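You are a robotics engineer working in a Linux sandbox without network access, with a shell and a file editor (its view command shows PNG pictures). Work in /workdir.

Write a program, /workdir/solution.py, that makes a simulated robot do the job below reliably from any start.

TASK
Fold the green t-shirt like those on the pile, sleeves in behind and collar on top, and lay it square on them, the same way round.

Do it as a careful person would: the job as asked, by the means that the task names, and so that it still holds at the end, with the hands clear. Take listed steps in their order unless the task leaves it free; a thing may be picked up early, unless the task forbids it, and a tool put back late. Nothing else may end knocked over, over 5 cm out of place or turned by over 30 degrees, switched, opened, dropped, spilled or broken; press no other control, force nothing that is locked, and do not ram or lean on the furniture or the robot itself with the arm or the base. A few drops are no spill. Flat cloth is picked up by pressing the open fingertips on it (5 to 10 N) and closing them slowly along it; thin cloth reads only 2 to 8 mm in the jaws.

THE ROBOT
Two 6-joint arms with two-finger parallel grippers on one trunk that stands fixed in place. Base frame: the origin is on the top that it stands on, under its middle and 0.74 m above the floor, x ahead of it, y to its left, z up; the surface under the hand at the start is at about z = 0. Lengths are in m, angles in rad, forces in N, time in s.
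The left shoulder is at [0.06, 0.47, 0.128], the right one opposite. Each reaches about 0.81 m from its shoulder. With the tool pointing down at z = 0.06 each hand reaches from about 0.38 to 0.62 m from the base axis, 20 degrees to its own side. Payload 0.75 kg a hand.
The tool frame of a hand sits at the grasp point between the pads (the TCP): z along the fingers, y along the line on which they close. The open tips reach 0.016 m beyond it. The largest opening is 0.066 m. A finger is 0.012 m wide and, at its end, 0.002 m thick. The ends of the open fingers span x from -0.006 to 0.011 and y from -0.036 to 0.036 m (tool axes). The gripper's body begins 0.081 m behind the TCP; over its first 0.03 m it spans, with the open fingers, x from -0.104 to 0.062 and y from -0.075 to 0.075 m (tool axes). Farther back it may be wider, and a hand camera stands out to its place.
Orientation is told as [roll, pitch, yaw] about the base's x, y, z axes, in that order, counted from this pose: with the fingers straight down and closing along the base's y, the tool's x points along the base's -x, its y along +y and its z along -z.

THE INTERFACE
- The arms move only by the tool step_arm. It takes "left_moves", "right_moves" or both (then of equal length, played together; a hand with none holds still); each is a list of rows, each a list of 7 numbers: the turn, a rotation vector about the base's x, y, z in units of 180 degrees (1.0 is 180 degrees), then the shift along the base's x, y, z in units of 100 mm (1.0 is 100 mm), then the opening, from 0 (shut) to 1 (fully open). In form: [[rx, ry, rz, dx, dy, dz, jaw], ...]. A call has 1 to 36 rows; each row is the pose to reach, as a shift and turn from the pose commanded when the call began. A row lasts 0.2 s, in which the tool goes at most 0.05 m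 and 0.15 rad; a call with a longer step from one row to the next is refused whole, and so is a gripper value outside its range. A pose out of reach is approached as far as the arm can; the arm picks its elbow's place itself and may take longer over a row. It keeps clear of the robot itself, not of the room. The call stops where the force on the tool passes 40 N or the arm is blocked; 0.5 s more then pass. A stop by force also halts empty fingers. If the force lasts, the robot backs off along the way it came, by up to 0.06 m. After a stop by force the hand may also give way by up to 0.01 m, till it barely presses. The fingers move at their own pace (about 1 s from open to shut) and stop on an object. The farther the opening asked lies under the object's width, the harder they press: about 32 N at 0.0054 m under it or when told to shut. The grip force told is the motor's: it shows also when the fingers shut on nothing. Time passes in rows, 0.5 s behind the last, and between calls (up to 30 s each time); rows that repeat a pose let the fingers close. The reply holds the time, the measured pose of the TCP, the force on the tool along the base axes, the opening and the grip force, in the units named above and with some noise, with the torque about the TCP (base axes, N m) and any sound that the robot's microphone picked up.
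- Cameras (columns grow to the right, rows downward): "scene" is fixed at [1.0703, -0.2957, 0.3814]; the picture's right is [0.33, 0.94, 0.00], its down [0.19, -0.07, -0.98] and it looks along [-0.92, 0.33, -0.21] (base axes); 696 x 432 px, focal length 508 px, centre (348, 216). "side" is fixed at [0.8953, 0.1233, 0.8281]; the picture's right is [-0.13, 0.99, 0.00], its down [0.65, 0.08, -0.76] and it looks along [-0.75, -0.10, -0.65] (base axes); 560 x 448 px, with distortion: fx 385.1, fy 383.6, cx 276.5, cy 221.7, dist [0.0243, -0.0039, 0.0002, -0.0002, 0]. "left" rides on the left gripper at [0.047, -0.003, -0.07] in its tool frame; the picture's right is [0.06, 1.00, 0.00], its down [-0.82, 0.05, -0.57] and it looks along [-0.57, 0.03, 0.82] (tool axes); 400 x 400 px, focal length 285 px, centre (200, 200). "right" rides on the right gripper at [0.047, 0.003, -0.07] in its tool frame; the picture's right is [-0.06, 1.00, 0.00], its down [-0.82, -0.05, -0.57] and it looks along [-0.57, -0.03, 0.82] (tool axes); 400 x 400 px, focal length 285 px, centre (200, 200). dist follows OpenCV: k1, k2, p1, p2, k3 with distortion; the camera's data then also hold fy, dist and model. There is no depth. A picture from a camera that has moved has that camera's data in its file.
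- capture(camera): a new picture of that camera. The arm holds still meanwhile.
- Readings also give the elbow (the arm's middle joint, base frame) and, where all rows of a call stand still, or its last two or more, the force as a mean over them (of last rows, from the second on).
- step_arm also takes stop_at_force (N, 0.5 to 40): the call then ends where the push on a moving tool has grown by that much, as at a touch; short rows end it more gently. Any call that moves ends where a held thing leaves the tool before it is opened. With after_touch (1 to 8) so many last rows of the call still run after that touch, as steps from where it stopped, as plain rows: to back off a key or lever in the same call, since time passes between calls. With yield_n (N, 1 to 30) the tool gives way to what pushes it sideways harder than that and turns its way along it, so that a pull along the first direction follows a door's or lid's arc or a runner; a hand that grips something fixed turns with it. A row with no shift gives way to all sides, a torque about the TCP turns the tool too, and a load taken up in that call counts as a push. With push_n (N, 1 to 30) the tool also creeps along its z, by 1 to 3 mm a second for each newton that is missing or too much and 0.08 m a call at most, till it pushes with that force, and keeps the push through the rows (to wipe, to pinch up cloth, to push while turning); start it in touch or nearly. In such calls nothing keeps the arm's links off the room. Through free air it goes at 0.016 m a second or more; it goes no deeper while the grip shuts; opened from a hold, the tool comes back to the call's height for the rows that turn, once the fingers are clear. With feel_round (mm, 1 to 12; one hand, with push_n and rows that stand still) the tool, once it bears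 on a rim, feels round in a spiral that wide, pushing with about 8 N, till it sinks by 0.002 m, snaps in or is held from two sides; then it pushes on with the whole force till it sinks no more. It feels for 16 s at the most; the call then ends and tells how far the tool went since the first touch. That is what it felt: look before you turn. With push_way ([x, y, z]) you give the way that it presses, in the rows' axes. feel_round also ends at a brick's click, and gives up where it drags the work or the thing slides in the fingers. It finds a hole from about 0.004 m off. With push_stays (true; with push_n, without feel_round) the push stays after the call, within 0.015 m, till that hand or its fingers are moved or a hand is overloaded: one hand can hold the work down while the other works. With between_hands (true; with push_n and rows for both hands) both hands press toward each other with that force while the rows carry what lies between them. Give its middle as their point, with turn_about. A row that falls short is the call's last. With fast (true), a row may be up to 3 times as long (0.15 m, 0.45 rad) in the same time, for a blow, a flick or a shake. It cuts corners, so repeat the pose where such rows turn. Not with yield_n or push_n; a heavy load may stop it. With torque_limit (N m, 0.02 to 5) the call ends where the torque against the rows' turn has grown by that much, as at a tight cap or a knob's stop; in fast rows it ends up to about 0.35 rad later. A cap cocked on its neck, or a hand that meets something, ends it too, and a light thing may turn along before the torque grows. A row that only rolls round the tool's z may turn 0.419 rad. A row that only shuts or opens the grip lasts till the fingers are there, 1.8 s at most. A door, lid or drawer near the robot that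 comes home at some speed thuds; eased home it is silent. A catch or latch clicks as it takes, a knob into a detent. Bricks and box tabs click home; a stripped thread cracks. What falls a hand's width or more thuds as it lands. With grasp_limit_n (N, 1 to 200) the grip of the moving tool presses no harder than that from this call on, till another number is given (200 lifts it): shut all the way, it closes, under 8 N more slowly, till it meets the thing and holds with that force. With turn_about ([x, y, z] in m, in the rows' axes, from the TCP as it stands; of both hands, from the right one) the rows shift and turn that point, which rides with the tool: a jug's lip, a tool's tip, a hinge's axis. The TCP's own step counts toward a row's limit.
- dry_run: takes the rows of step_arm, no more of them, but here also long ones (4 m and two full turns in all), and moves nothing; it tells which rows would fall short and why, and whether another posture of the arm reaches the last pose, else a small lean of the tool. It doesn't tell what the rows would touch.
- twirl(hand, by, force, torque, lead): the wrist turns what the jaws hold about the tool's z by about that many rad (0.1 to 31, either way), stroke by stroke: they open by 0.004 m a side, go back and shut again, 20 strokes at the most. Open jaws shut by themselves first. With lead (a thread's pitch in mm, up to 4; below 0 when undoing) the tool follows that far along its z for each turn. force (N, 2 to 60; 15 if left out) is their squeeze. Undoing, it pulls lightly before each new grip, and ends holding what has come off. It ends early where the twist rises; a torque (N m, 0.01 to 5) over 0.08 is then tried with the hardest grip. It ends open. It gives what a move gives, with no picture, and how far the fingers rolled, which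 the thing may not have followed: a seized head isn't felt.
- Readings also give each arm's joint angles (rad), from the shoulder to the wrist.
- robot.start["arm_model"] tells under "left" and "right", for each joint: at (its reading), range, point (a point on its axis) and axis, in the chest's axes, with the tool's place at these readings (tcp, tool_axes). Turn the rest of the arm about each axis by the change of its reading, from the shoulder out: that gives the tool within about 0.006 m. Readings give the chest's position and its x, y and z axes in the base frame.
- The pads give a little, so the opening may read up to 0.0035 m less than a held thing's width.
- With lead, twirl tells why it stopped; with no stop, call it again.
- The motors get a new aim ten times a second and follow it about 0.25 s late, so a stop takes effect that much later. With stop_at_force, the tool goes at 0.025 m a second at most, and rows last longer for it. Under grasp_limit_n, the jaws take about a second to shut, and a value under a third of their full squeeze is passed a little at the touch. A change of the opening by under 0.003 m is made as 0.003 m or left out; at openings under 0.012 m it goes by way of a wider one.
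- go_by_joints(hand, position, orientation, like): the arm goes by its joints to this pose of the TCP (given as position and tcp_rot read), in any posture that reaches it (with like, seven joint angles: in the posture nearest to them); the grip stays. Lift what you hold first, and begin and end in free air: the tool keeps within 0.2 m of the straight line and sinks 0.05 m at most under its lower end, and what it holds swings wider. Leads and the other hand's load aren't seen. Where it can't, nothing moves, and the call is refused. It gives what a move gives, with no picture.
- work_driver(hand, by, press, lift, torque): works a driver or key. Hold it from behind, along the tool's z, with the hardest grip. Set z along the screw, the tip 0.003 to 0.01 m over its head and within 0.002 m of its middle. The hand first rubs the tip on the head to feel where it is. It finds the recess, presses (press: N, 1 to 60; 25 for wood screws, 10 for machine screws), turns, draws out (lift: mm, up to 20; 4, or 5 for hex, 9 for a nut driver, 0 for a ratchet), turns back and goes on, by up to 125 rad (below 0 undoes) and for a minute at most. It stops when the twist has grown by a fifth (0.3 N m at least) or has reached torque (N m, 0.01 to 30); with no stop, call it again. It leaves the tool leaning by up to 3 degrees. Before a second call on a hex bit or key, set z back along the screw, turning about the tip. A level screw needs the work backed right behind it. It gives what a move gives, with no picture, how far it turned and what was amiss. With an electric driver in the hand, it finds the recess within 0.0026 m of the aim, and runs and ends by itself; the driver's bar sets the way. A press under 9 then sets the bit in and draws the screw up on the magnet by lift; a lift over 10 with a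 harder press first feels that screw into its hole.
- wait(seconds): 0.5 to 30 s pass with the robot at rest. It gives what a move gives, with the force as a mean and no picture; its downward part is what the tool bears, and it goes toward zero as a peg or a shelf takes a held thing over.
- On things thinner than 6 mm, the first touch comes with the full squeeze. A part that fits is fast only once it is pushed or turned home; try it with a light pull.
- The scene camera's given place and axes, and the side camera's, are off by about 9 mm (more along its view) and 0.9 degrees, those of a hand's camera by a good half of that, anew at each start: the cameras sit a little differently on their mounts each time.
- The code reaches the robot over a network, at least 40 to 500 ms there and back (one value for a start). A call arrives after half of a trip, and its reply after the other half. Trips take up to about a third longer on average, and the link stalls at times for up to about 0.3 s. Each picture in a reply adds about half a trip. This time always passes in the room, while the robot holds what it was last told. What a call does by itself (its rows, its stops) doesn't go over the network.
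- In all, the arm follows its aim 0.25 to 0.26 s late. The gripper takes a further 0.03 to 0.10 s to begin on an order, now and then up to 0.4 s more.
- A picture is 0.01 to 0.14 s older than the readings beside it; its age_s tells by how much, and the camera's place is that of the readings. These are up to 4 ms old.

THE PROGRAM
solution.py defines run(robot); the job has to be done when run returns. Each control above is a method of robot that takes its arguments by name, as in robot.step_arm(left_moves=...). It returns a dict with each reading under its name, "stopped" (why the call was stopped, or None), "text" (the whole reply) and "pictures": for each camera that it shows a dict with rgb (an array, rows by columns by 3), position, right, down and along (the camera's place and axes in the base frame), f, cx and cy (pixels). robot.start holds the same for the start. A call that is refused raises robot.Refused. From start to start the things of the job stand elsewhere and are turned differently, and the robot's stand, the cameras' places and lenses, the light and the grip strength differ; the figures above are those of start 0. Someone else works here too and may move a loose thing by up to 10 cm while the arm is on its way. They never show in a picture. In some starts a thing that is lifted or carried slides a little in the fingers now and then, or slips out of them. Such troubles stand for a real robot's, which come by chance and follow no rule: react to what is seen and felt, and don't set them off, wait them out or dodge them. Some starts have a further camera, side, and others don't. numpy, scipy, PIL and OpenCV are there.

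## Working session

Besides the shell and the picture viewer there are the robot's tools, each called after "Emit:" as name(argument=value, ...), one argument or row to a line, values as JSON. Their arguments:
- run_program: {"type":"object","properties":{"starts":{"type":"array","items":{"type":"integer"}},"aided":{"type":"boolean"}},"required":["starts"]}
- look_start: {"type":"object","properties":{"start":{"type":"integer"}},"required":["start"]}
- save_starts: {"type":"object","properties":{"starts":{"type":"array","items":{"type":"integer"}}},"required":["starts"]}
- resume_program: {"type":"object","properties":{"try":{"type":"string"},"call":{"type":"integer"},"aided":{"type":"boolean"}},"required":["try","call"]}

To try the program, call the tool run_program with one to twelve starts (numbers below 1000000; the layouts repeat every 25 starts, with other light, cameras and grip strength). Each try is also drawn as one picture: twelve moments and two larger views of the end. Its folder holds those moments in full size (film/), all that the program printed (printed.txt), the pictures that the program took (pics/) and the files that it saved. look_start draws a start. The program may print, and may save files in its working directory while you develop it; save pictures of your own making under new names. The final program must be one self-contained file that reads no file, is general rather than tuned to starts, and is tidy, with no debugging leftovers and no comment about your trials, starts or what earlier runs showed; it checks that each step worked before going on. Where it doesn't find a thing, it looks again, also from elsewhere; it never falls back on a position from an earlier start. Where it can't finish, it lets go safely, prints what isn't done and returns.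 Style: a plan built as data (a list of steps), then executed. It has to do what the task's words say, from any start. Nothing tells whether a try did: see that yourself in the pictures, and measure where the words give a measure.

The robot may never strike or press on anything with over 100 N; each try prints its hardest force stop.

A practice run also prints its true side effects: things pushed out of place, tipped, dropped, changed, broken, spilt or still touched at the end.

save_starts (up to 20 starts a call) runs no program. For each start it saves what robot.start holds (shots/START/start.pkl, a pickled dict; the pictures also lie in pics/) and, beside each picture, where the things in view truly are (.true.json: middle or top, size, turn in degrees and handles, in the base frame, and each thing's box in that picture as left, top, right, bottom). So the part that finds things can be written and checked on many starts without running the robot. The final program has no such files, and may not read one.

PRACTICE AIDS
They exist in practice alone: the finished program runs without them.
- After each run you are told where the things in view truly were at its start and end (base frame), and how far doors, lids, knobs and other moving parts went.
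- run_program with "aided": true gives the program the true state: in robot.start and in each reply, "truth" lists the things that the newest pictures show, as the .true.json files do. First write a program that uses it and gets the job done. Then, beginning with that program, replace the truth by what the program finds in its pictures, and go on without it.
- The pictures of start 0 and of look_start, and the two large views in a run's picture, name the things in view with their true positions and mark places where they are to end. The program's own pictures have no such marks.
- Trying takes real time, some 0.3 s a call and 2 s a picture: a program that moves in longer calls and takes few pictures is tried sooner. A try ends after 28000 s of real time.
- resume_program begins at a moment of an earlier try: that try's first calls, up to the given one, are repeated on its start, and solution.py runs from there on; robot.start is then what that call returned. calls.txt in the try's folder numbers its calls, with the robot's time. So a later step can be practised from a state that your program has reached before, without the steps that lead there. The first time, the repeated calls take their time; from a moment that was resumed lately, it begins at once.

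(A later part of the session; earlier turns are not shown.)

```bash
cd /workdir && cat src/i_fold.py
```

```text
# ------------------------------------------------------- folding and stacking
# Both folds are made in the air: the shirt hangs from the two ends of a crease, and is laid down so that what is
# beyond the crease comes to lie behind the front. First the lower half goes behind, then both sides with the sleeves.
# From then on one hand keeps hold of the loose layers at the collar end, until the shirt lies well on the pile; the
# other, on the pile's side, lets go of the lower end to push and to look.

HALF_LENGTH, PRINT_DEPTH = 0.222, 0.152
EDGE_HOLD, FOLD_HOLD, SHOULDER_HOLD = 0.012, 0.014, 0.028
# How far from the shirt's middle the inner fingertips come down for the side crease, at the collar end and at the lower
# end. The first grip at the lower end lies farther out, because each new grip of a crease takes some cloth in.
FIRST_GRIPS, NEXT_GRIP = (0.073, 0.081), 0.068
PARKING = np.array([0.592, 0.0])
MEETING, MEETING_SLACK = np.array([0.324, 0.035, 0.25]), np.array([0.014, 0.02, 0.38])
# Tracks of the fingertips: how far toward the held crease from the middle of where the shirt is to lie, how high
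# over it, and how much the fingers lean back. The side fold goes out to lay the far side down, and returns over it.
HALF_TRACK = np.array([(-0.14, 0.285, 0.0), (-0.14, 0.225, 0.0), (-0.02, 0.11, 0.1), (0.07, 0.03, 0.4),
                       (0.108, 0.016, 0.4)])
SIDE_TRACK = np.array([(0.046, 0.365, 0.3), (0.046, 0.335, 0.3), (-0.084, 0.195, 0.6), (-0.119, 0.185, 0.7),
                       (-0.033, 0.11, 0.35), (0.048, 0.03, 0.3), (0.078, 0.02, 0.3)])
# How far off the pile's edges the shirt may lie after the first lay, the second and so on; and at the very end.
STACK_SLACKS, FINAL_SLACK = (0.014, 0.016, 0.018, 0.021), 0.022


def pinch_crease(rig, spots, gaps, level, stations):
    """Pinch the ends of a crease with the free hands, closing across it, with room in the wrists to take it to each
    station: a place, and the way from the right hand to the left one there. Hands that are close lean toward each
    other to keep their bodies apart; more so where they face each other with their bulky sides."""
    span, yaws = spots["left"] - spots["right"], {}
    spins = np.unwrap([heading(span)] + [heading(line) for _, line in stations]) - heading(span)
    for hand in HANDS:
        outs = np.array([outward(hand, place) for place in [spots[hand]] + [place for place, _ in stations]])
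        yaws[hand] = outs[0] + wrap(heading(SIDE[hand] * span) - outs[0])
        if np.abs(yaws[hand] + spins - outs).max() > 2.75:
            yaws[hand] = outs[0] + wrap(heading(-SIDE[hand] * span) - outs[0])
        if hand not in free_hands(rig):
            yaws[hand] = rig.aim[hand][YAW]
    inward = {hand: SIDE[hand] * towards(yaws[hand]) @ span < 0 for hand in HANDS}
    slants = {hand: (norm(span) < 0.22) * (0.15 + 0.2 * inward[hand] + 0.12 * all(inward.values())) for hand in HANDS}
    poses = {}
    for hand in free_hands(rig):
        away, tip = towards(outward(hand, spots[hand])), at(spots[hand], level + 0.004)
        options = ((fingertips(tip, tilt * away - slant * SIDE[hand] * unit(span), yaws[hand], gaps[hand]), slant)
                   for tilt in (0.0, 0.12, 0.24, 0.36)
                   for slant in slants[hand] + np.array([0, -0.05, 0.1, -0.1, 0.2, 0.3]))
        poses[hand], slants[hand] = next((option for option in options if reachable(hand, option[0])), (None, 0.0))
    pinch(rig, poses)
    return Bar(rig, stations[0][1], slants=slants.values())


def lay_crease(bar, level, middle, way, track):
    """Hoist the cloth, turn it in the air and lay it down about this middle, with the held crease on `way`'s side."""
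    stops = [(middle + along * way, level + z, 1.0, -lean * way) for along, z, lean in track]
    start, top = stops[0][:2]
    lift = [(bar.middle, bar.rig.aim["left"][Z] + 0.05, 0.0)]
    if abs(bar.spin) > 0.5:
        lift += [(bar.middle + share * (start - bar.middle), top, share) for share in (0.0, 0.33, 0.67)]
    bar.width += 0.012
    bar.go(lift + stops[:1], STEADY)
    bar.go(stops[1:], [STEADY] * (len(stops) - 4) + [GENTLE] * 3)


def fold_in_half(job):
    """Take the side seams at mid-height, and lay the shirt down on its own lower half."""
    layout = flat_layout(job.shirt())
    job.demand(layout.is_open() and face_of(layout) == FRONT, "the shirt no longer lies flat", 0)
    job.facing = ALONG_X * np.sign(layout.up[0])
    u = 0.4 * (within(layout.place, layout.shirt.emblem.mean(0))[0] + PRINT_DEPTH) - HALF_LENGTH
    spots = {layout.hand(side): layout.point(u, side * (layout.edge(side, u) - EDGE_HOLD)) for side in (1, -1)}
    middle = np.array([0.315, 0.0]) - 0.04 * job.side * left_of(job.facing)
    bar = pinch_crease(job.rig, spots, dict.fromkeys(HANDS, 0.04), 0.0, [(middle, ALONG_Y)])
    lay_crease(bar, 0.0, middle, -job.facing, HALF_TRACK)
    let_go(job.rig, {hand: -0.035 * job.facing for hand in HANDS}, 0.035)


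def roles(job):
    """The hand for the collar end, and the one for the lower end."""
    return HANDS if job.side > 0 else HANDS[::-1]


def take_side_crease(job, layout, grips, level, stations):
    """Pinch the ends of the crease that has one side and its sleeve beyond it."""
    rig, side, spots, gaps = job.rig, job.side, {}, {}
    line = side * min(PILE_HALF[1], layout.edge(side, -layout.length / 2) - 0.025)
    for hand, u, grip in zip(roles(job), (layout.top(line) - SHOULDER_HOLD, layout.bottom(line) + FOLD_HOLD), grips):
        inner = min(grip, layout.edge(side, u) - 0.022)
        gaps[hand] = min(0.048, layout.edge(side, u) + EDGE_HOLD - inner)
        spot = layout.point(u, side * (inner + gaps[hand] / 2))
        spots[hand] = spot if hand in free_hands(rig) else tip_of(rig.where(hand))[:2]
    return pinch_crease(rig, spots, gaps, level, stations)


def lay_folded(job, bar, middle, level, track):
    """Lay the shirt down from its side crease with both sides behind it, and free the hand at its lower end."""
    job.facing, way = job.side * bar.line, left_of(bar.line)
    lay_crease(bar, level, middle + (FOLD_HOLD + (bar.width - job.length) / 2) * job.facing, way, track)
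    let_go(job.rig, {roles(job)[1]: 0.035 * way}, 0.035)


def fold_sides(job):
    """Fold the sides and sleeves behind, and put the shirt down beyond where the pile is to come."""
    layout = half_layout(job.shirt(0.01), job.facing)
    job.demand(layout.shirt.emblem_area > 0.001, "the shirt's front is not on top", 0)
    job.demand(abs(layout.length - 2 * PILE_HALF[0]) < 0.022, "the shirt is not folded at the right length", 3)
    job.demand(min(layout.edge(side, 0.03 - layout.length) for side in (1, -1)) > 0.13, "a side is rolled in", 3)
    job.length = layout.length
    bar = take_side_crease(job, layout, FIRST_GRIPS, 0.0, [(PARKING, ALONG_Y), (MEETING[:2], ALONG_X)])
    lay_folded(job, bar, PARKING, 0.0, np.maximum(SIDE_TRACK, (-0.113, 0.0, 0.0)))


def fetch_pile(job):
    """Slide the pile to the middle between the arms, where both hands reach over it."""
    follow_pile(job, job.pile)
    if not job.pile_moved:
        job.pile_home = job.pile
    parked = PARKING + np.array(list(itertools.product((-0.105, -0.04, 0.025, 0.09), np.linspace(-0.125, 0.125, 15))))
    goal = MEETING + (0.0, 0.0, math.pi * (job.side < 0))
    slide_pile(job, goal, MEETING_SLACK, np.vstack([FIXTURES, parked]))


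def see_parcel(job):
    """The axes of the folded shirt, where it is parked or on the pile."""
    xy, level = (job.pile[:2], PILE_HEIGHT) if job.stacked else (PARKING - (0.05, 0.0), 0.0)
    views = survey(job.rig) if len(free_hands(job.rig)) > 1 else [overlook(job.rig, xy)]
    return parcel_layout(search(job.rig, views, level + 0.016), job.facing)


def stack_errors(job, layout):
    """How far the shirt reaches beyond the pile's edges: rows for the collar end, the lower end, the side of the held
    crease and the other side; each near both of its corners, but for the one that a holding hand hides."""
    u, v = within(job.pile, layout.shirt.outline).T * [[1], [job.side]]
    ends = [[(sign * u[np.abs(v - v.mean() - spot) < 0.008]).max(initial=0.0) - PILE_HALF[0] for spot in (0.05, -0.05)]
            for sign in (1, -1)]
    sides = [[(sign * v[np.abs(u - u.mean() - spot) < 0.008]).max(initial=0.0) - PILE_HALF[1] for spot in (0.07, -0.07)]
             for sign in (1, -1)]
    if len(free_hands(job.rig)) < 2:
        ends[0][0], sides[0][0] = ends[0][1], sides[0][1]
    return np.array(ends + sides)


def lies_square(job, layout, slack):
    """Whether edges and size are the pile's, the print is in the middle and nothing sticks out."""
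    errors, (u, v) = stack_errors(job, layout), within(job.pile, layout.shirt.emblem.mean(0))
    sizes = errors.reshape(2, 4).sum(1) / 2
    beyond = (np.abs(within(job.pile, layout.shirt.outline)) - PILE_HALF).max()
    return max(beyond, abs(v), np.abs(np.r_[errors.ravel(), sizes]).max() - 0.003) < slack and u < 0


def stack(job):
    """Lay the shirt on the pile, and lay it anew, allowing for how it came to lie, until it lies square."""
    up = towards(job.pile[2])
    middle, track, grips, layout = job.pile[:2].copy(), SIDE_TRACK.copy(), np.full(2, NEXT_GRIP), see_parcel(job)
    for slack in STACK_SLACKS:
        job.check_time()
        free = free_hands(job.rig)
        try:
            bar = take_side_crease(job, layout, grips, PILE_HEIGHT * job.stacked, [(job.pile[:2], job.side * up)])
        except Miss:
            let_go(job.rig, {hand: np.zeros(2) for hand in free})
            layout = see_parcel(job)
            continue
        lay_folded(job, bar, middle, PILE_HEIGHT, track)
        job.stacked = True
        layout = see_parcel(job)
        _, lower, held, far = np.clip(stack_errors(job, layout), -0.02, 0.02)
        grips[1] += lower[1] - lower[0]
        middle += 0.5 * (lower[0] - job.length / 2 + PILE_HALF[0]) * up
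        track[:, 0] += 0.25 * np.r_[[np.sum(2 * far + held)] * 4, [-held.sum()] * 3]
        if lies_square(job, layout, slack):
            let_go(job.rig, {roles(job)[0]: 0.035 * job.side * left_of(up)}, 0.035)
            layout = see_parcel(job)
            if lies_square(job, layout, FINAL_SLACK):
                return
    raise Trouble("the shirt does not lie square on the pile")
```

```bash
cd /workdir && cat src/a_kin.py src/b_cam.py src/c_rig.py src/d_setup.py
```

```text
import heapq
import itertools
import math
import re
from collections import namedtuple

import cv2
import numpy as np
from scipy import ndimage
from scipy.interpolate import interp1d
from scipy.optimize import least_squares
from scipy.spatial.transform import Rotation

# ---------------------------------------------------------------- kinematics

HANDS = ("left", "right")
SIDE = {"left": 1.0, "right": -1.0}
SHOULDER = {h: np.array([0.06, 0.47 * SIDE[h], 0.128]) for h in HANDS}
JOINT_SIGNS = {"left": np.array([-1, 1, 1, -1, 1, -1]), "right": np.ones(6)}
UPPER_ARM, ELBOW_SET, FOREARM, WRIST_TO_TCP = 0.3059, 0.1974, 0.3, 0.2
JOINT_LOW = np.array([-3.0, -1.75, 0.2, -2.9, 0.25, -2.97])
JOINT_HIGH = np.array([3.0, 1.19, 2.9, 2.9, 2.15, 2.97])
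FINGERS_DOWN = np.diag([-1.0, 1.0, -1.0])
CAMERA_IN_TOOL, CAMERA_TILT = np.array([0.047, 0.0, -0.07]), 0.609
TIP, MAX_GAP, STRETCHED = 0.016, 0.066, 0.596


class Trouble(Exception):
    """A step did not work out."""


class Miss(Trouble):
    """A pinch caught nothing; the cloth still lies as it did."""


def turn(vector):
    return Rotation.from_rotvec(vector).as_matrix()


def turn_of(matrix):
    return Rotation.from_matrix(matrix).as_rotvec()


def rot_y(a):
    c, s = math.cos(a), math.sin(a)
    return np.array([[c, 0, s], [0, 1, 0], [-s, 0, c]])


def rot_z(a):
    c, s = math.cos(a), math.sin(a)
    return np.array([[c, -s, 0], [s, c, 0], [0, 0, 1]])


def wrap(a):
    return (a + math.pi) % (2 * math.pi) - math.pi


def norm(v):
    return float(np.linalg.norm(v))


def unit(v):
    return np.asarray(v, float) / max(norm(v), 1e-9)


def heading(v):
    return math.atan2(v[1], v[0])


def towards(a):
    return np.array([math.cos(a), math.sin(a)])


def left_of(v):
    return np.array([-v[1], v[0]])


def axes_2d(angle):
    """Rows: the way of this heading, and the way to its left."""
    return np.array([towards(angle), left_of(towards(angle))])


def at(xy, z):
    return np.array([xy[0], xy[1], z])


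def forward(hand, q):
    """Tool position and axes at these joint angles."""
    waist = rot_z(q[0])
    forearm = waist @ rot_y(q[1] + q[2])
    axes = forearm @ rot_z(q[3]) @ rot_y(q[4]) @ rot_z(q[5])
    elbow = SHOULDER[hand] + UPPER_ARM * (waist @ rot_y(q[1] + ELBOW_SET))[:, 2]
    return elbow + FOREARM * forearm[:, 2] + WRIST_TO_TCP * axes[:, 2], axes


def inverse(hand, position, axes):
    """Joint angles for a tool pose; the arm is taken as stretched where the pose is too far."""
    w = position - WRIST_TO_TCP * axes[:, 2] - SHOULDER[hand]
    d = np.clip(norm(w), 0.05, UPPER_ARM + FOREARM - 1e-6)
    lean = math.atan2(norm(w[:2]), w[2])
    upper = lean - math.acos((UPPER_ARM ** 2 + d * d - FOREARM ** 2) / (2 * UPPER_ARM * d))
    fore = lean + math.acos((FOREARM ** 2 + d * d - UPPER_ARM ** 2) / (2 * FOREARM * d))
    m = (rot_z(heading(w)) @ rot_y(fore)).T @ axes
    return np.array([heading(w), upper - ELBOW_SET, fore - upper + ELBOW_SET, math.atan2(m[1, 2], m[0, 2]),
                     math.acos(np.clip(m[2, 2], -1, 1)), math.atan2(m[2, 1], -m[2, 0])])


def within_limits(q):
    return bool(np.all(q > JOINT_LOW) and np.all(q < JOINT_HIGH)) and q[2] > 0.55


def outward(hand, position):
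    return heading(position[:2] - SHOULDER[hand][:2])


# A pose is one vector: the TCP's place, the lean of the fingers (the way that they point off
# the plumb line, in rad), the yaw (at 0 the jaws close along y) and the opening in m.
Z, LEAN, YAW, GAP = 2, slice(3, 5), 5, 6


def axes_of(pose):
    return turn([pose[4], -pose[3], 0.0]) @ rot_z(pose[YAW]) @ FINGERS_DOWN


def pose_of(hand, position, axes, gap):
    lean = unit(axes[:2, 2]) * math.acos(np.clip(-axes[2, 2], -1, 1))
    yaw = heading((turn([-lean[1], lean[0], 0.0]) @ axes @ FINGERS_DOWN)[:, 0])
    out = outward(hand, position)
    return np.r_[position, lean, out + wrap(yaw - out), gap]


def changed(pose, xy=None, z=None, gap=None):
    pose = pose.copy()
    for index, value in ((slice(0, 2), xy), (Z, z), (GAP, gap)):
        if value is not None:
            pose[index] = value
    return pose


def reachable(hand, pose):
    clear_of_base = norm(pose[:2] - SHOULDER[hand][:2]) > 0.19
    return clear_of_base and within_limits(inverse(hand, pose[:3], axes_of(pose)))


def fitted(hand, pose):
    """The pose, with the fingers leaning away from the shoulder as much more as it takes to get there;
    where no lean is enough, it is drawn in toward the shoulder. The yaw is kept within the wrist's range."""
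    pose = pose.copy()
    leans = pose[LEAN] + np.arange(0.0, 1.7, 0.01)[:, None] * towards(outward(hand, pose))
    angles = np.linalg.norm(leans, axis=1, keepdims=True)
    fingers = np.hstack([leans * np.sinc(angles / math.pi), -np.cos(angles)])
    for _ in range(60):
        wrists = pose[:3] - WRIST_TO_TCP * fingers - SHOULDER[hand]
        far, level = np.linalg.norm(wrists, axis=1), np.linalg.norm(wrists[:, :2], axis=1)
        fore = np.arctan2(level, wrists[:, 2]) + np.arccos(
            np.clip((FOREARM ** 2 + far ** 2 - UPPER_ARM ** 2) / (2 * FOREARM * far), -1, 1))
        bend = np.arccos(np.clip(np.sin(fore) * (wrists[:, :2] * fingers[:, :2]).sum(1) / level
                                 + np.cos(fore) * fingers[:, 2], -1, 1))
        good = (far < STRETCHED) & (bend < JOINT_HIGH[4])
        if good.any():
            pose[LEAN] = leans[good.argmax()]
            break
        pose[:3] -= 0.005 * unit(pose[:3] - SHOULDER[hand])
    plain = np.r_[pose[:YAW], outward(hand, pose), 0.0]
    middle = plain[YAW] + inverse(hand, pose[:3], axes_of(plain))[5]
    pose[YAW] = np.clip(pose[YAW], middle - JOINT_HIGH[5], middle + JOINT_HIGH[5])
    return pose


def fingertips(tip, lean, yaw, gap=0.0):
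    """The pose that has the middle between the fingertips at `tip`."""
    pose = np.r_[tip, lean, yaw, gap]
    pose[:3] -= TIP * axes_of(pose)[:, 2]
    return pose


def tip_of(pose):
    return pose[:3] + TIP * axes_of(pose)[:, 2]


def nearest_yaw(yaw, near):
    """The jaws look the same after half a turn."""
    return yaw + math.pi * round((near - yaw) / math.pi)


def looking(hand, camera, target, roll, tilt=CAMERA_TILT):
    """A pose that aims the hand's camera from there at the target, with the wrist near that roll; or None.
    A larger tilt puts the target lower in the picture, where the fingers are farther apart."""
    along = unit(at(target, 0.0) - camera)
    s, c = math.sin(tilt), math.cos(tilt)
    options = []
    for angle in np.radians(np.arange(0, 360, 6)):
        down = at(towards(angle), 0.0)
        down = unit(down - along * (along @ down))
        z, x = c * along - s * down, -s * along - c * down
        axes = np.column_stack([x, np.cross(z, x), z])
        position = camera - axes @ CAMERA_IN_TOOL
        q = inverse(hand, position, axes)
        pose = pose_of(hand, position, axes, MAX_GAP)
        if within_limits(q) and abs(q[3]) < 1.4 and (pose[YAW] - outward(hand, position)) * q[5] < 1.0:
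            options.append((abs(q[5] - roll), pose))
    return min(options, key=lambda option: option[0])[1] if options else None


# ------------------------------------------------- hand cameras, calibration

# How far an arm may be off: six joint zeros, then the camera mount's turn and shift.
ERROR_SCALE = np.array([0.02, 0.008, 0.008, 0.06, 0.025, 0.05, 0.008, 0.008, 0.008, 0.004, 0.004, 0.004])
# What the open fingers hide in a hand camera's picture, as shares of its size.
FINGER_OUTLINES = ([(0, 0.4), (0.27, 0.325), (0.3, 0.42), (0.13, 1), (0, 1)],
                   [(1, 0.4), (0.7, 0.32), (0.68, 0.42), (0.87, 1), (1, 1)])


class View:
    """A hand camera's picture and where it was taken from."""

    def __init__(self, hand, picture, joints):
        self.hand, self.joints, self.rgb = hand, joints, np.asarray(picture["rgb"])
        self.focal, self.centre = picture["f"], np.array([picture["cx"], picture["cy"]]) - 0.5
        tool, tool_axes = forward(hand, joints)
        self.mount = tool_axes.T @ (np.asarray(picture["position"]) - tool)
        self.mount_axes = tool_axes.T @ np.column_stack([picture[k] for k in ("right", "down", "along")])
        self.clear = np.full(self.rgb.shape[:2], 255, np.uint8)
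        for outline in FINGER_OUTLINES:
            cv2.fillPoly(self.clear, [np.int32(np.array(outline) * self.clear.shape[::-1])], 0)
        self.correct(np.zeros(12))

    def correct(self, error):
        tool, tool_axes = forward(self.hand, self.joints + error[:6])
        self.position = tool + tool_axes @ (self.mount + error[9:])
        self.axes = tool_axes @ turn(error[6:9]) @ self.mount_axes
        return self

    def project(self, points):
        local = (points - self.position) @ self.axes
        depth = local[..., 2:]
        return np.where(depth > 0.02, self.centre + self.focal * local[..., :2] / np.maximum(depth, 0.02), -99.0)

    def rays(self, pixels):
        """Directions of these pixels in the camera's own axes."""
        d = np.column_stack([(pixels - self.centre) / self.focal, np.ones(len(pixels))])
        return d / np.linalg.norm(d, axis=1, keepdims=True)


class Grid:
    """A raster on a level plane, seen from above: x grows to the right, y with the row."""

    def __init__(self, low, high, cell):
        self.low, self.cell = np.array(low, float), cell
        self.xy = np.stack(np.meshgrid(np.arange(low[0], high[0], cell), np.arange(low[1], high[1], cell)), -1)
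        self.shape = self.xy.shape[:2]

    def points(self, z):
        return np.dstack([self.xy, np.full(self.shape, z)])

    def metres(self, pixels):
        return self.low + np.asarray(pixels, float) * self.cell

    def pixels(self, xy):
        return (np.asarray(xy) - self.low) / self.cell

    def warp(self, view, z):
        """The picture laid on the plane at height z, and where it shows anything of it."""
        uv = view.project(self.points(z)).astype(np.float32)
        return (cv2.remap(view.rgb, uv, None, cv2.INTER_LINEAR, borderMode=cv2.BORDER_REPLICATE),
                cv2.remap(view.clear, uv, None, cv2.INTER_NEAREST) > 0)


def landmarks(view, grid, z=0.03):
    """Upright SIFT features of the picture as seen from above: places, rays and descriptors."""
    rgb, seen = grid.warp(view, z)
    seen &= np.linalg.norm(grid.points(z) - view.position, axis=-1) < 0.85
    grey = np.uint8(255 * (cv2.cvtColor(rgb, cv2.COLOR_RGB2GRAY) / 255) ** 0.7)
    grey = cv2.GaussianBlur(grey, (0, 0), 1.0)
    sift = cv2.SIFT_create(nfeatures=900, contrastThreshold=0.018)
    found = sift.detect(grey, cv2.erode(np.uint8(seen), np.ones((9, 9), np.uint8)))
    found = list({(round(k.pt[0]), round(k.pt[1])): k for k in found if k.size > 3.5}.values())
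    if len(found) < 6:
        return None
    for k in found:
        k.angle = 0
    found, described = sift.compute(grey, found)
    xy = grid.metres([k.pt for k in found])
    rays = view.rays(view.project(np.column_stack([xy, np.full(len(xy), z)])))
    return xy, rays, np.sqrt(described / (described.sum(1, keepdims=True) + 1e-6))


def pair_up(first, second):
    """Rays to the features that two pictures share."""
    (xy1, rays1, words1), (xy2, rays2, words2) = first, second
    cost = np.sqrt(np.maximum(0, 2 - 2 * words1 @ words2.T))
    cost[np.linalg.norm(xy1[:, None] - xy2[None], axis=-1) > 0.17] = 2
    best, own = cost.argmin(1), np.arange(len(xy1))
    two = np.partition(cost, 1, axis=1)
    good = (two[:, 0] < 0.75 * two[:, 1]) & (two[:, 0] < 0.42) & (cost.argmin(0)[best] == own)
    a, b = own[good], best[good]
    if len(a) >= 6:
        affine, agree = cv2.estimateAffine2D(xy1[a] * 1000, xy2[b] * 1000, ransacReprojThreshold=9)
        if affine is not None and agree.sum() >= 6:
            return np.hstack([rays1[a], rays2[b]])[agree[:, 0] > 0]
    return np.zeros((0, 6))


def calibrate(views):
    """Each arm's errors, from making the rays to shared features meet; also how many rays do meet per arm."""
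    grid = Grid((-0.15, -0.72), (0.8, 0.72), 0.0014)
    marks = [landmarks(view, grid) for view in views]
    pairs = [(i, j, *rays) for i, j in itertools.combinations(range(len(views)), 2)
             if marks[i] and marks[j] for rays in pair_up(marks[i], marks[j])]
    if len(pairs) < 30:
        return {hand: np.zeros(12) for hand in HANDS}, 0
    pairs = np.array(pairs)
    first, second = pairs[:, 0].astype(int), pairs[:, 1].astype(int)

    def errors(x):
        return dict(zip(HANDS, x.reshape(2, 12) * ERROR_SCALE))

    def misses(x):
        error = errors(x)
        axes = np.array([view.correct(error[view.hand]).axes for view in views])
        places = np.array([view.position for view in views])
        a = np.einsum("nij,nj->ni", axes[first], pairs[:, 2:5])
        b = np.einsum("nij,nj->ni", axes[second], pairs[:, 5:8])
        base = places[second] - places[first]
        scale = np.sqrt((np.cross(base, a) ** 2).sum(1) + (np.cross(base, b) ** 2).sum(1)) + 1e-6
        return (base * np.cross(a, b)).sum(1) / scale * views[0].focal

    def softened(x, pixels):
        miss = misses(x)
        return np.r_[np.sign(miss) * pixels * np.sqrt(np.log1p((miss / pixels) ** 2)), 2.0 * x]

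    x = np.zeros(24)
    for pixels in (8.0, 3.0, 1.0):
        x = least_squares(softened, x, args=(pixels,), diff_step=None, ftol=1e-4, max_nfev=30).x
    met = np.abs(misses(x)) < 1.5
    hands = np.array([view.hand for view in views])
    return errors(x), min(int((met & ((hands[first] == h) | (hands[second] == h))).sum()) for h in HANDS)


# -------------------------------------------------------------------- motion

QUICK, BRISK, STEADY, GENTLE, SLOW = 0.12, 0.07, 0.04, 0.025, 0.015


class Rig:
    """Both arms, driven in true (calibrated) poses."""

    def __init__(self, robot):
        self.robot, self.reading = robot, robot.start
        self.error = {hand: np.zeros(12) for hand in HANDS}
        self.aim = {}
        for hand in HANDS:
            gap = self.gap(hand)
            self.aim[hand] = pose_of(hand, *self.read(hand), gap if gap > 0.015 else 0.0)

    def read(self, hand):
        """The tool's place and axes as the motors tell them."""
        return (np.array(self.reading[hand + "_position"], float),
                Rotation.from_euler("xyz", self.reading[hand + "_tcp_rot"]).as_matrix() @ FINGERS_DOWN)

    def joints(self, hand):
        return np.delete(np.array(self.reading[hand + "_joint angles"], float), 2) * JOINT_SIGNS[hand]

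    def gap(self, hand):
        return self.reading[hand + "_finger_gap"]

    def shifted(self, hand, position, axes, sign):
        """A read pose turned into the true one (sign 1), or the other way (sign -1)."""
        q = inverse(hand, position, axes)
        (p0, r0), (p1, r1) = forward(hand, q), forward(hand, q + sign * self.error[hand][:6])
        return position + p1 - p0, r1 @ r0.T @ axes

    def order(self, hand, pose):
        return self.shifted(hand, pose[:3], axes_of(pose), -1)

    def where(self, hand):
        """The pose that the hand has truly got to."""
        return pose_of(hand, *self.shifted(hand, *self.read(hand), 1), self.aim[hand][GAP])

    def set_error(self, error):
        orders = {hand: self.order(hand, self.aim[hand]) for hand in HANDS}
        self.error = error
        for hand in HANDS:
            self.aim[hand] = pose_of(hand, *self.shifted(hand, *orders[hand], 1), self.aim[hand][GAP])

    def play(self, rows, loaded=False, **options):
        """Run through these poses, one to a row; returns the number of the row that ended the call early, or 0."""
        for first in range(0, len(next(iter(rows.values()))), 36):
            moves = {}
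            for hand, poses in rows.items():
                origin, origin_axes = self.order(hand, self.aim[hand])
                moves[hand + "_moves"] = []
                for pose in poses[first:first + 36]:
                    position, axes = self.order(hand, pose)
                    row = np.r_[turn_of(axes @ origin_axes.T) / math.pi, (position - origin) * 10,
                                np.clip(pose[GAP] / MAX_GAP, 0, 1)]
                    moves[hand + "_moves"].append(row.tolist())
            self.reading = self.robot.step_arm(**moves, **options)
            ended = self.reading["stopped"] or next((key for key in self.reading if " hand " in key), None)
            number = int(next(iter(re.findall(r"row (\d+)", ended)), 1)) if ended else 36
            for hand, poses in rows.items():
                self.aim[hand] = poses[first:first + number][-1].copy()
                if ended or "push_n" in options:
                    self.aim[hand] = self.where(hand)
            if ended:
                return first + number
        if not loaded:
            for hand in rows:
                self.aim[hand][:GAP] += 0.4 * np.clip(self.where(hand) - self.aim[hand], -0.03, 0.03)[:GAP]
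        return 0

    def rows(self, tracks, pace):
        """Cut the legs between poses into rows that the joints can follow, with both hands in step."""
        rows, last = [], np.array([self.aim[hand] for hand in tracks])
        for goals, step in zip(zip(*tracks.values()), itertools.cycle(np.atleast_1d(pace))):
            end = np.array(list(map(fitted, tracks, goals)))
            poses = np.array([last] + [list(map(fitted, tracks, pair)) for pair in np.linspace(last, end, 17)[1:]])
            joints = [[inverse(hand, pose[:3], axes_of(pose)) for hand, pose in zip(tracks, pair)] for pair in poses]
            spans = np.diff(poses, axis=0)
            efforts = np.max([np.linalg.norm(spans[..., :3], axis=-1),
                              (np.linalg.norm(spans[..., LEAN], axis=-1) + np.abs(spans[..., YAW])) / 3,
                              np.abs(wrap(np.diff(joints, axis=0))).max(-1) / (3.0 + 0.06 / step)], axis=(0, 2))
            done = np.r_[0.0, np.cumsum(efforts + 1e-9)]
            rows += list(interp1d(done, poses, axis=0)(np.linspace(0, done[-1], 1 + math.ceil(done[-1] / step))[1:]))
            last = end
        return dict(zip(tracks, np.swapaxes(rows, 0, 1)))

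    def move(self, tracks, pace=STEADY, loaded=False):
        """Go through each hand's poses in straight legs; pace is one length of row, or one for each leg.
        Where an arm falls short, or its own haste reads as a force, the rest is done slowly."""
        for _ in range(4):
            fast, rows = np.max(pace) > STEADY + 0.006, self.rows(tracks, pace)
            ended = self.play(rows, loaded, **({"fast": True} if fast else {}))
            stopped = self.reading["stopped"]
            if stopped and not (fast and "force" in stopped):
                raise Trouble(stopped)
            tracks, pace = {hand: [*poses[ended:], poses[-1]] for hand, poses in rows.items()}, STEADY
            if not ended or all(norm(poses[0][:3] - self.aim[hand][:3]) < 0.012 and len(poses) == 1
                                for hand, poses in tracks.items()):
                return
        raise Trouble("an arm could not get where it had to go")

    def look(self, hand):
        picture = self.robot.capture(camera=hand)["pictures"][hand]
        return View(hand, picture, self.joints(hand)).correct(self.error[hand])


# Calibration views for the left hand (the right one mirrors them): camera, aim on the table, wrist roll.
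INNER_VIEWS = [((0.30, 0.14, 0.55), (0.30, -0.05), -2.8), ((0.42, 0.15, 0.40), (0.28, 0.05), -1.9),
               ((0.22, 0.12, 0.42), (0.22, 0.0), -1.0), ((0.24, 0.16, 0.36), (0.38, 0.0), 0.0),
               ((0.36, 0.20, 0.45), (0.36, 0.12), 1.0), ((0.28, 0.10, 0.38), (0.15, 0.02), 1.9),
               ((0.42, 0.18, 0.52), (0.36, 0.05), 2.8)]
OUTER_VIEWS = [((0.36, 0.42, 0.52), (0.36, 0.36), -2.6), ((0.45, 0.40, 0.38), (0.40, 0.45), -1.5),
               ((0.30, 0.48, 0.36), (0.42, 0.38), -0.5), ((0.30, 0.36, 0.36), (0.42, 0.42), 0.5),
               ((0.42, 0.50, 0.40), (0.34, 0.30), 1.5), ((0.40, 0.36, 0.50), (0.42, 0.42), 2.4),
               ((0.30, 0.40, 0.55), (0.25, 0.15), 2.8)]


def view_pose(hand, camera, target, roll):
    s = SIDE[hand]
    return looking(hand, np.array(camera) * [1, s, 1], np.array(target) * [1, s], roll * s)


def home(hand, gap=MAX_GAP):
    return np.array([0.33, 0.44 * SIDE[hand], 0.28, 0.0, 0.0, 0.0, gap])


def tour(rig):
    rig.move({hand: [home(hand)] for hand in HANDS}, 0.09)
    stops = list(zip(INNER_VIEWS, OUTER_VIEWS[::-1]))
    stops += [(outer, inner) for inner, outer in stops[::-1]]
    views = []
    for stop in stops:
        poses = {hand: view_pose(hand, *spot) for hand, spot in zip(HANDS, stop)}
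        rig.move({hand: [poses[hand]] * 3 for hand in HANDS}, 0.09)
        views += [rig.look(hand) for hand in HANDS]
    return views
```

```bash
cd /workdir && cat src/e_see.py src/f_hands.py
```

```text
# ---------------------------------------------------------- seeing the cloth

TABLE_GRID = Grid((-0.05, -0.72), (0.84, 0.72), 0.002)
GREEN, YELLOW, ORANGE, BARE, ANY = range(5)
PILE_HEIGHT, PILE_HALF = 0.042, np.array([0.1145, 0.0945])
# The flat shirt: hem to collar, and half of the body's and of the collar's width.
SHIRT_LENGTH, BODY_HALF, COLLAR_HALF = 0.42, 0.152, 0.047


def tones(rgb):
    """Logarithms of red over green and blue over green, and of the brightness."""
    logs = np.log(cv2.GaussianBlur(rgb.astype(np.float32), (0, 0), 0.8) + 4)
    return logs[..., 0] - logs[..., 1], logs[..., 2] - logs[..., 1], logs[..., 1]


def sort_colours(rgb):
    """Masks of the green cloth, the yellow print, the pile's orange and the bare top in a hand camera's picture."""
    red, blue, light = tones(rgb)
    warm = (red > -0.05) & (red < 0.33) & (blue < -0.08) & (blue > -0.55) & (light > 4.2)
    table = [np.median(t[warm]) if warm.sum() > 2000 else usual
             for t, usual in ((red, 0.12), (blue, -0.25), (light, 5.1))]
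    margin = np.interp(light, (4.8, 5.45), (0.27, 0.13))  # colours pale in bright light
    red, blue, light = red - table[0], blue - table[1], light - table[2]
    green = (red < -margin) & (blue + 0.55 * red < 0.08) & (light > -2.6)
    yellow = (blue < -0.45) & (red > -0.15) & (red < 0.3) & (light > -1.2)
    orange = ~yellow & (red > 0.19) & (blue < -0.12) & (light > -2.0)
    return green, yellow, orange, ~green & ~yellow & ~orange & (light > -1.05), np.ones_like(green)


def votes(views, z):
    """For each colour and each cell of the level z, how many pictures show the cell in that colour."""
    counts = np.zeros((5, *TABLE_GRID.shape))
    for view in views:
        uv = view.project(TABLE_GRID.points(z)).astype(np.float32)
        for count, mask in zip(counts, sort_colours(view.rgb)):
            count += cv2.remap(np.float32(mask & (view.clear > 0)), uv, None, cv2.INTER_LINEAR) > 0.5
    return counts


def disc(radius):
    return cv2.getStructuringElement(cv2.MORPH_ELLIPSE, (2 * radius + 1, 2 * radius + 1))


def patch(mask, weight):
    """The connected part of the mask that holds the most weight, without its holes."""
    mask = cv2.morphologyEx(np.uint8(mask), cv2.MORPH_CLOSE, disc(2))
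    labels, count = ndimage.label(cv2.morphologyEx(mask, cv2.MORPH_OPEN, disc(1)))
    weights = np.bincount(labels.ravel(), weight.ravel(), count + 1)[1:]
    return ndimage.binary_fill_holes(labels == 1 + weights.argmax()) if count and weights.max() > 0 else labels < 0


class Footprint:
    """Cloth of these colours with its outline on the level z, put together from several pictures."""

    def __init__(self, views, z=0.006, colours=(GREEN,)):
        counts, grid = votes(views, z), TABLE_GRID
        own = counts[list(colours)].sum(0)
        mask = patch(2 * (own + counts[YELLOW]) > counts[:ANY].sum(0), own > 0)
        self.views, self.points, self.emblem = views, grid.xy[mask], grid.xy[mask & (counts[YELLOW] > own)]
        self.area, self.emblem_area = len(self.points) * grid.cell ** 2, len(self.emblem) * grid.cell ** 2
        self.found = self.area > 0.004
        hidden = grid.xy[(cv2.dilate(np.uint8(mask), disc(2)) > 0) & (counts[ANY] == 0)]
        self.whole = self.found and len(hidden) < 20
        if self.found:
            self.centre, self.unseen = self.points.mean(0), hidden[len(hidden) // 2] if len(hidden) else None
            contour = max(cv2.findContours(np.uint8(mask), cv2.RETR_EXTERNAL, cv2.CHAIN_APPROX_NONE)[0], key=len)
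            self.outline = grid.metres(contour[:, 0])

    def tip(self, scores):
        """The best-scoring point of the outline, and the way from it into the cloth."""
        point = self.outline[np.argmax(scores)]
        return point, unit(self.points[np.linalg.norm(self.points - point, axis=1) < 0.05].mean(0) - point)

    def hem(self, depth=0.12, rough=0.0, spread=180):
        """The end that looks most like the lower edge of a flat body, within so many degrees of a rough heading: its
        two corners, the way from it up the body, and the share by which the cloth there differs from a rectangle."""
        points, cell, width = self.points[::3], 3 * TABLE_GRID.cell ** 2, 2 * BODY_HALF
        options = []
        for angle in rough + np.radians(np.arange(-spread, spread, 2)):
            u, v = axes_2d(angle) @ points.T
            end = np.sort(u)[round(0.01 * width / cell)] - 0.01
            band = u < end + depth
            middle = np.median(v[band])
            inside = (band & (u > end) & (np.abs(v - middle) < BODY_HALF)).sum()
            options.append((1 + (band.sum() - 2 * inside) * cell / (width * depth), angle, end, middle))
        misfit, angle, end, middle = min(options)
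        u, v = axes_2d(angle) @ self.outline.T
        corners = [self.outline[np.argmax(side * v - u + (np.hypot(u - end, v - middle - side * BODY_HALF) < 0.08))]
                   for side in (1, -1)]
        return corners, towards(angle), misfit

    def collar(self, up, middle):
        """The middle between the collar's two points at the end that `up` leads to, looked for near the line
        through `middle`."""
        u, v = axes_2d(heading(up)) @ (self.outline - middle).T
        across = np.arange(-0.13, 0.13, 0.001)
        top = ndimage.gaussian_filter1d([u[np.abs(v - a) < 0.002].max(initial=u.min()) for a in across], 1.5)
        tries = np.arange(-0.05, 0.05, 0.001)[:, None]
        outer, points, inner = (np.interp(tries + share * COLLAR_HALF * np.array([1, -1]), across, top)
                                for share in (1.45, 0.95, 0.4))
        dips = np.minimum(points - inner, 0.012).sum(1) + 0.5 * np.minimum(points - outer, 0.008).sum(1)
        best = np.argmax(ndimage.gaussian_filter1d(dips, 2.0) + 0.2 * points.min(1))
        return middle + points[best].mean() * up + tries[best] * left_of(up)

    def box(self, rough):
        """The rectangle that holds nearly all of the cloth: its place (x, y, a heading near the rough one),
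        half its length and width, and how far any cloth sticks out of it."""
        boxes = []
        for angle in rough + np.radians(np.arange(-35, 35, 0.5)):
            low, high = np.percentile(self.points[::3] @ axes_2d(angle).T, (1.5, 98.5), axis=0)
            boxes.append((np.r_[(low + high) / 2 @ axes_2d(angle), angle], (high - low) / 2 / 0.97))
        place, half = min(boxes, key=lambda box: box[1].prod())
        return place, half, (np.abs(within(place, self.outline)) - half).max()


def within(place, points):
    """The points in the axes of a place (x, y, heading)."""
    return (points - place[:2]) @ axes_2d(place[2]).T


class Layout:
    """The axes of the shirt as it lies flat: from the middle of its collar, u points up the body and v across."""

    def __init__(self, shirt, collar, hem):
        self.shirt, self.collar, self.hem = shirt, collar, hem
        self.length, self.up = norm(collar - hem), unit(collar - hem)
        self.place, self.across = np.r_[collar, heading(self.up)], left_of(self.up)
        self.u, self.v = within(self.place, shirt.outline).T

    def point(self, u, v):
        return self.collar + u * self.up + v * self.across

    def hand(self, side):
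        """The hand on the side where v has this sign."""
        return "left" if side * self.across[1] > 0 else "right"

    def edge(self, side, u, band=0.01):
        """How far out the cloth reaches on one side, about the level u."""
        return (side * self.v[np.abs(self.u - u) < band]).max(initial=0.0)

    def top(self, v):
        return self.u[np.abs(self.v - v) < 0.003].max(initial=-self.length)

    def bottom(self, v):
        return self.u[np.abs(self.v - v) < 0.003].min(initial=0.0)

    def is_open(self):
        """Whether the whole body lies spread out, however the sleeves may lie."""
        edges = np.array([[self.edge(side, u) for side in (1, -1)] for u in (-0.23, -0.27, -0.32)])
        return (abs(self.length - SHIRT_LENGTH) < 0.055 and np.abs(edges - BODY_HALF).max() < 0.035
                and edges.sum(1).min() > 0.265 and min(self.edge(side, -0.12) for side in (1, -1)) > 0.125)


def flat_layout(shirt):
    corners, up, _ = shirt.hem()
    hem = np.mean(corners, axis=0)
    return Layout(shirt, shirt.collar(up, hem), hem)


def half_layout(shirt, facing):
    """The axes of the shirt when it is folded in half, its collar roughly facing that way; the fold is its hem."""
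    corners, up, _ = shirt.hem(0.04, heading(facing), 20)
    fold = np.mean(corners, axis=0)
    fold += up * np.percentile((shirt.points - fold) @ up, 0.5)
    return Layout(shirt, shirt.collar(up, fold), fold)


def parcel_layout(shirt, facing):
    """The axes of the folded shirt: along its edges, and through the print on its chest."""
    if shirt.emblem_area < 0.001:
        raise Trouble("the shirt's front is not on top")
    place, half, _ = shirt.box(heading(facing))
    middle = place[:2] + within(place, shirt.emblem.mean(0))[1] * left_of(towards(place[2]))
    return Layout(shirt, middle + half[0] * towards(place[2]), middle - half[0] * towards(place[2]))


# ------------------------------------------------------ looking and pinching

SURVEY_VIEW = ((0.34, 0.18, 0.57), (0.35, 0.07), 2.9)
SEARCH_SPOTS = [(x, y * side) for x, y in ((0.35, 0.35), (0.55, 0.2), (0.2, 0.2), (0.5, 0.5)) for side in (1, -1)]


def other(hand):
    return HANDS[1 - HANDS.index(hand)]


def free_hands(rig):
    return [hand for hand in HANDS if rig.aim[hand][GAP] > 0]


def nearest(hands, xy):
    return min(hands, key=lambda hand: norm(xy - SHOULDER[hand][:2]))


def rise(rig, hands, z=0.13):
    """Take the hands that are near the table straight up, without haste."""
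    low = [hand for hand in hands if rig.aim[hand][Z] < z - 0.02]
    if low:
        rig.move({hand: [changed(rig.aim[hand], z=z)] for hand in low})


def park(rig, *hands):
    """Take these hands out of the way, unless they hold the shirt."""
    away = [hand for hand in free_hands(rig) if hand in hands and norm(rig.aim[hand][:3] - home(hand)[:3]) > 0.05]
    if away:
        rise(rig, away)
        rig.move({h: [changed(rig.aim[h], z=max(rig.aim[h][Z], 0.25)), home(h)] for h in away}, QUICK)


def survey(rig):
    """A picture from each hand of the table between the arms."""
    rise(rig, HANDS)
    rig.move({hand: [view_pose(hand, *SURVEY_VIEW)] * 2 for hand in HANDS}, QUICK)
    return [rig.look(hand) for hand in HANDS]


def overlook(rig, xy):
    """A picture of this place from above, or from as nearly above it as a free hand can get."""
    hand = nearest(free_hands(rig), xy)
    back = unit(SHOULDER[hand][:2] - xy)
    poses = (looking(hand, at(xy + pull * back, 0.53), xy, 2.8 * SIDE[hand], 0.8) for pull in np.arange(0, 0.6, 0.04))
    pose = next((pose for pose in poses if pose is not None), None)
    if pose is not None:
        if SIDE[hand] * (pose[1] - rig.aim[other(hand)][1]) < 0.3:
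            park(rig, other(hand))
        rise(rig, [hand], 0.19)
        rig.move({hand: [pose] * 2}, QUICK)
    return rig.look(hand)


def search(rig, views, z, colours=(GREEN,)):
    """The footprint of cloth in these pictures; looks from other places too until all of it has been seen."""
    cloth = Footprint(views, z, colours)
    for spot in np.array(SEARCH_SPOTS):
        if cloth.whole:
            break
        spot = (cloth.centre + cloth.unseen) / 2 if cloth.found else spot
        cloth = Footprint(cloth.views + [overlook(rig, spot)], z, colours)
    if not cloth.found:
        raise Trouble("cannot see the " + ("pile" if ORANGE in colours else "green shirt"))
    return cloth


def pinch_pose(hand, xy, closing, gap, z=0.0, to_turn=0.0):
    """Fingertips on the level z about xy, closing as nearly that way as they can, with room in the wrist to turn
    by so much afterwards; and a cost for the compromise."""
    out = outward(hand, xy)
    wanted = nearest_yaw(heading(closing) + math.pi / 2, out - to_turn / 2)
    options = [(math.inf, None)]
    for swing in (0.0, 0.2, -0.2, 0.4, -0.4, 0.6, -0.6, 0.9, -0.9, 1.2, -1.2):
        along = towards(nearest_yaw(wanted + swing, out))
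        for lean in np.arange(0.0, 0.8, 0.05):
            pose = fingertips(at(xy, z), lean * along, wanted + swing, gap)
            if reachable(hand, pose) and reachable(hand, changed(pose, z=z + 0.05)):
                options.append((abs(swing) + 0.7 * lean, pose))
                break
    return min(options, key=lambda option: option[0])


def best_pinch(xy, closing, gap, z=0.0):
    """The hand that pinches best there, and its pose."""
    options = {hand: pinch_pose(hand, xy, closing, gap, z) for hand in HANDS}
    hand = min(HANDS, key=lambda h: options[h][0] + 0.3 * norm(xy - SHOULDER[h][:2]))
    return hand, options[hand][1]


def mirror_twist(closing, crease):
    """How far a wrist must turn for its jaws to become their own mirror image about the crease."""
    return -wrap(2 * (heading(closing) - heading(crease)))


def jaw_line(pose):
    return towards(pose[YAW] + math.pi / 2)


def pinch(rig, poses):
    """Press the open fingertips on the cloth and close them slowly along it."""
    if any(pose is None for pose in poses.values()):
        raise Trouble("the cloth is out of reach")
    park(rig, *(hand for hand in HANDS if hand not in poses))
    rise(rig, poses)
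    rig.move({h: [changed(p, p[:2] + (0.0, 0.07 * SIDE[h]), p[Z] + 0.15), changed(p, z=p[Z] + 0.06),
                  changed(p, z=p[Z] + 0.035)] for h, p in poses.items()}, (QUICK, STEADY, GENTLE))
    rig.move({h: [changed(p, z=p[Z] + 0.004)] for h, p in poses.items()}, SLOW, loaded=True)
    rig.play({h: [rig.aim[h]] * 4 + [changed(rig.aim[h], gap=0.0)] for h in poses}, push_n=7)
    for _ in range(2):
        if any(rig.gap(hand) > 0.02 for hand in poses):
            rig.play({h: [changed(rig.aim[h], gap=0.0)] for h in poses}, loaded=True)
    for hand in poses:
        rig.aim[hand][GAP] = 0.0
    if any(rig.gap(hand) < 0.001 for hand in poses):
        raise Miss("the fingers shut on nothing")


def let_go(rig, ways, gap=0.03):
    """Open these hands, and draw each one its way out of the cloth."""
    rig.play({hand: [changed(rig.aim[hand], gap=gap)] for hand in ways}, loaded=True)
    rig.move({h: [changed(rig.aim[h], rig.aim[h][:2] + way, rig.aim[h][Z] + 0.015, gap)] for h, way in ways.items()},
             GENTLE, loaded=True)


def release(rig):
    """Set down whatever the hands still hold, and lift them clear."""
    shut = [hand for hand in HANDS if rig.aim[hand][GAP] < 0.015]
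    try:
        high = [hand for hand in shut if rig.gap(hand) > 0.001 and rig.aim[hand][Z] > 0.16]
        if high:
            rig.move({hand: [changed(rig.aim[hand], z=0.14)] for hand in high})
    finally:
        if shut:
            let_go(rig, {hand: np.zeros(2) for hand in shut}, 0.04)
        rise(rig, HANDS)


def upright(position, yaw):
    """A pose with shut fingers that point down."""
    return np.r_[position, 0.0, 0.0, yaw, 0.0]


class Bar:
    """Both hands holding the cloth, their fingertips moved like the ends of a level bar that comes to point along
    `line` (from the right hand to the left one). Each wrist turns with the bar, and by its twist on top of that;
    each hand leans toward the other by its slant."""

    def __init__(self, rig, line, twists=(0.0, 0.0), slants=(0.0, 0.0)):
        self.rig, self.line = rig, line
        self.twists, self.slants = dict(zip(HANDS, twists)), dict(zip(HANDS, slants))
        self.yaws = {hand: rig.aim[hand][YAW] for hand in HANDS}
        left, right = self.ends()
        self.middle, self.width = (left + right) / 2, norm(left - right)
        self.spin = wrap(heading(line) - heading(left - right))

    def ends(self):
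        return [tip_of(self.rig.where(hand))[:2] for hand in HANDS]

    def pose(self, hand, middle, z, share=1.0, lean=np.zeros(2)):
        way = SIDE[hand] * towards(heading(self.line) - (1 - share) * self.spin)
        tip, yaw = at(middle + self.width / 2 * way, z), self.yaws[hand] + share * (self.spin + self.twists[hand])
        return fingertips(tip, fitted(hand, fingertips(tip, lean - self.slants[hand] * way, yaw))[LEAN], yaw)

    def go(self, stops, pace, loaded=True):
        self.rig.move({hand: [self.pose(hand, *stop) for stop in stops] for hand in HANDS}, pace, loaded)

    def hoist(self, middle, z):
        self.go([(self.middle, 0.065, 0.0), ((self.middle + middle) / 2, 0.025 + 0.6 * z, 0.5), (middle, z)],
                (STEADY, BRISK, BRISK), loaded=False)

    def tension(self):
        forces = np.subtract(self.rig.reading["right_force"], self.rig.reading["left_force"])
        return forces[:2] @ self.line / 2
```

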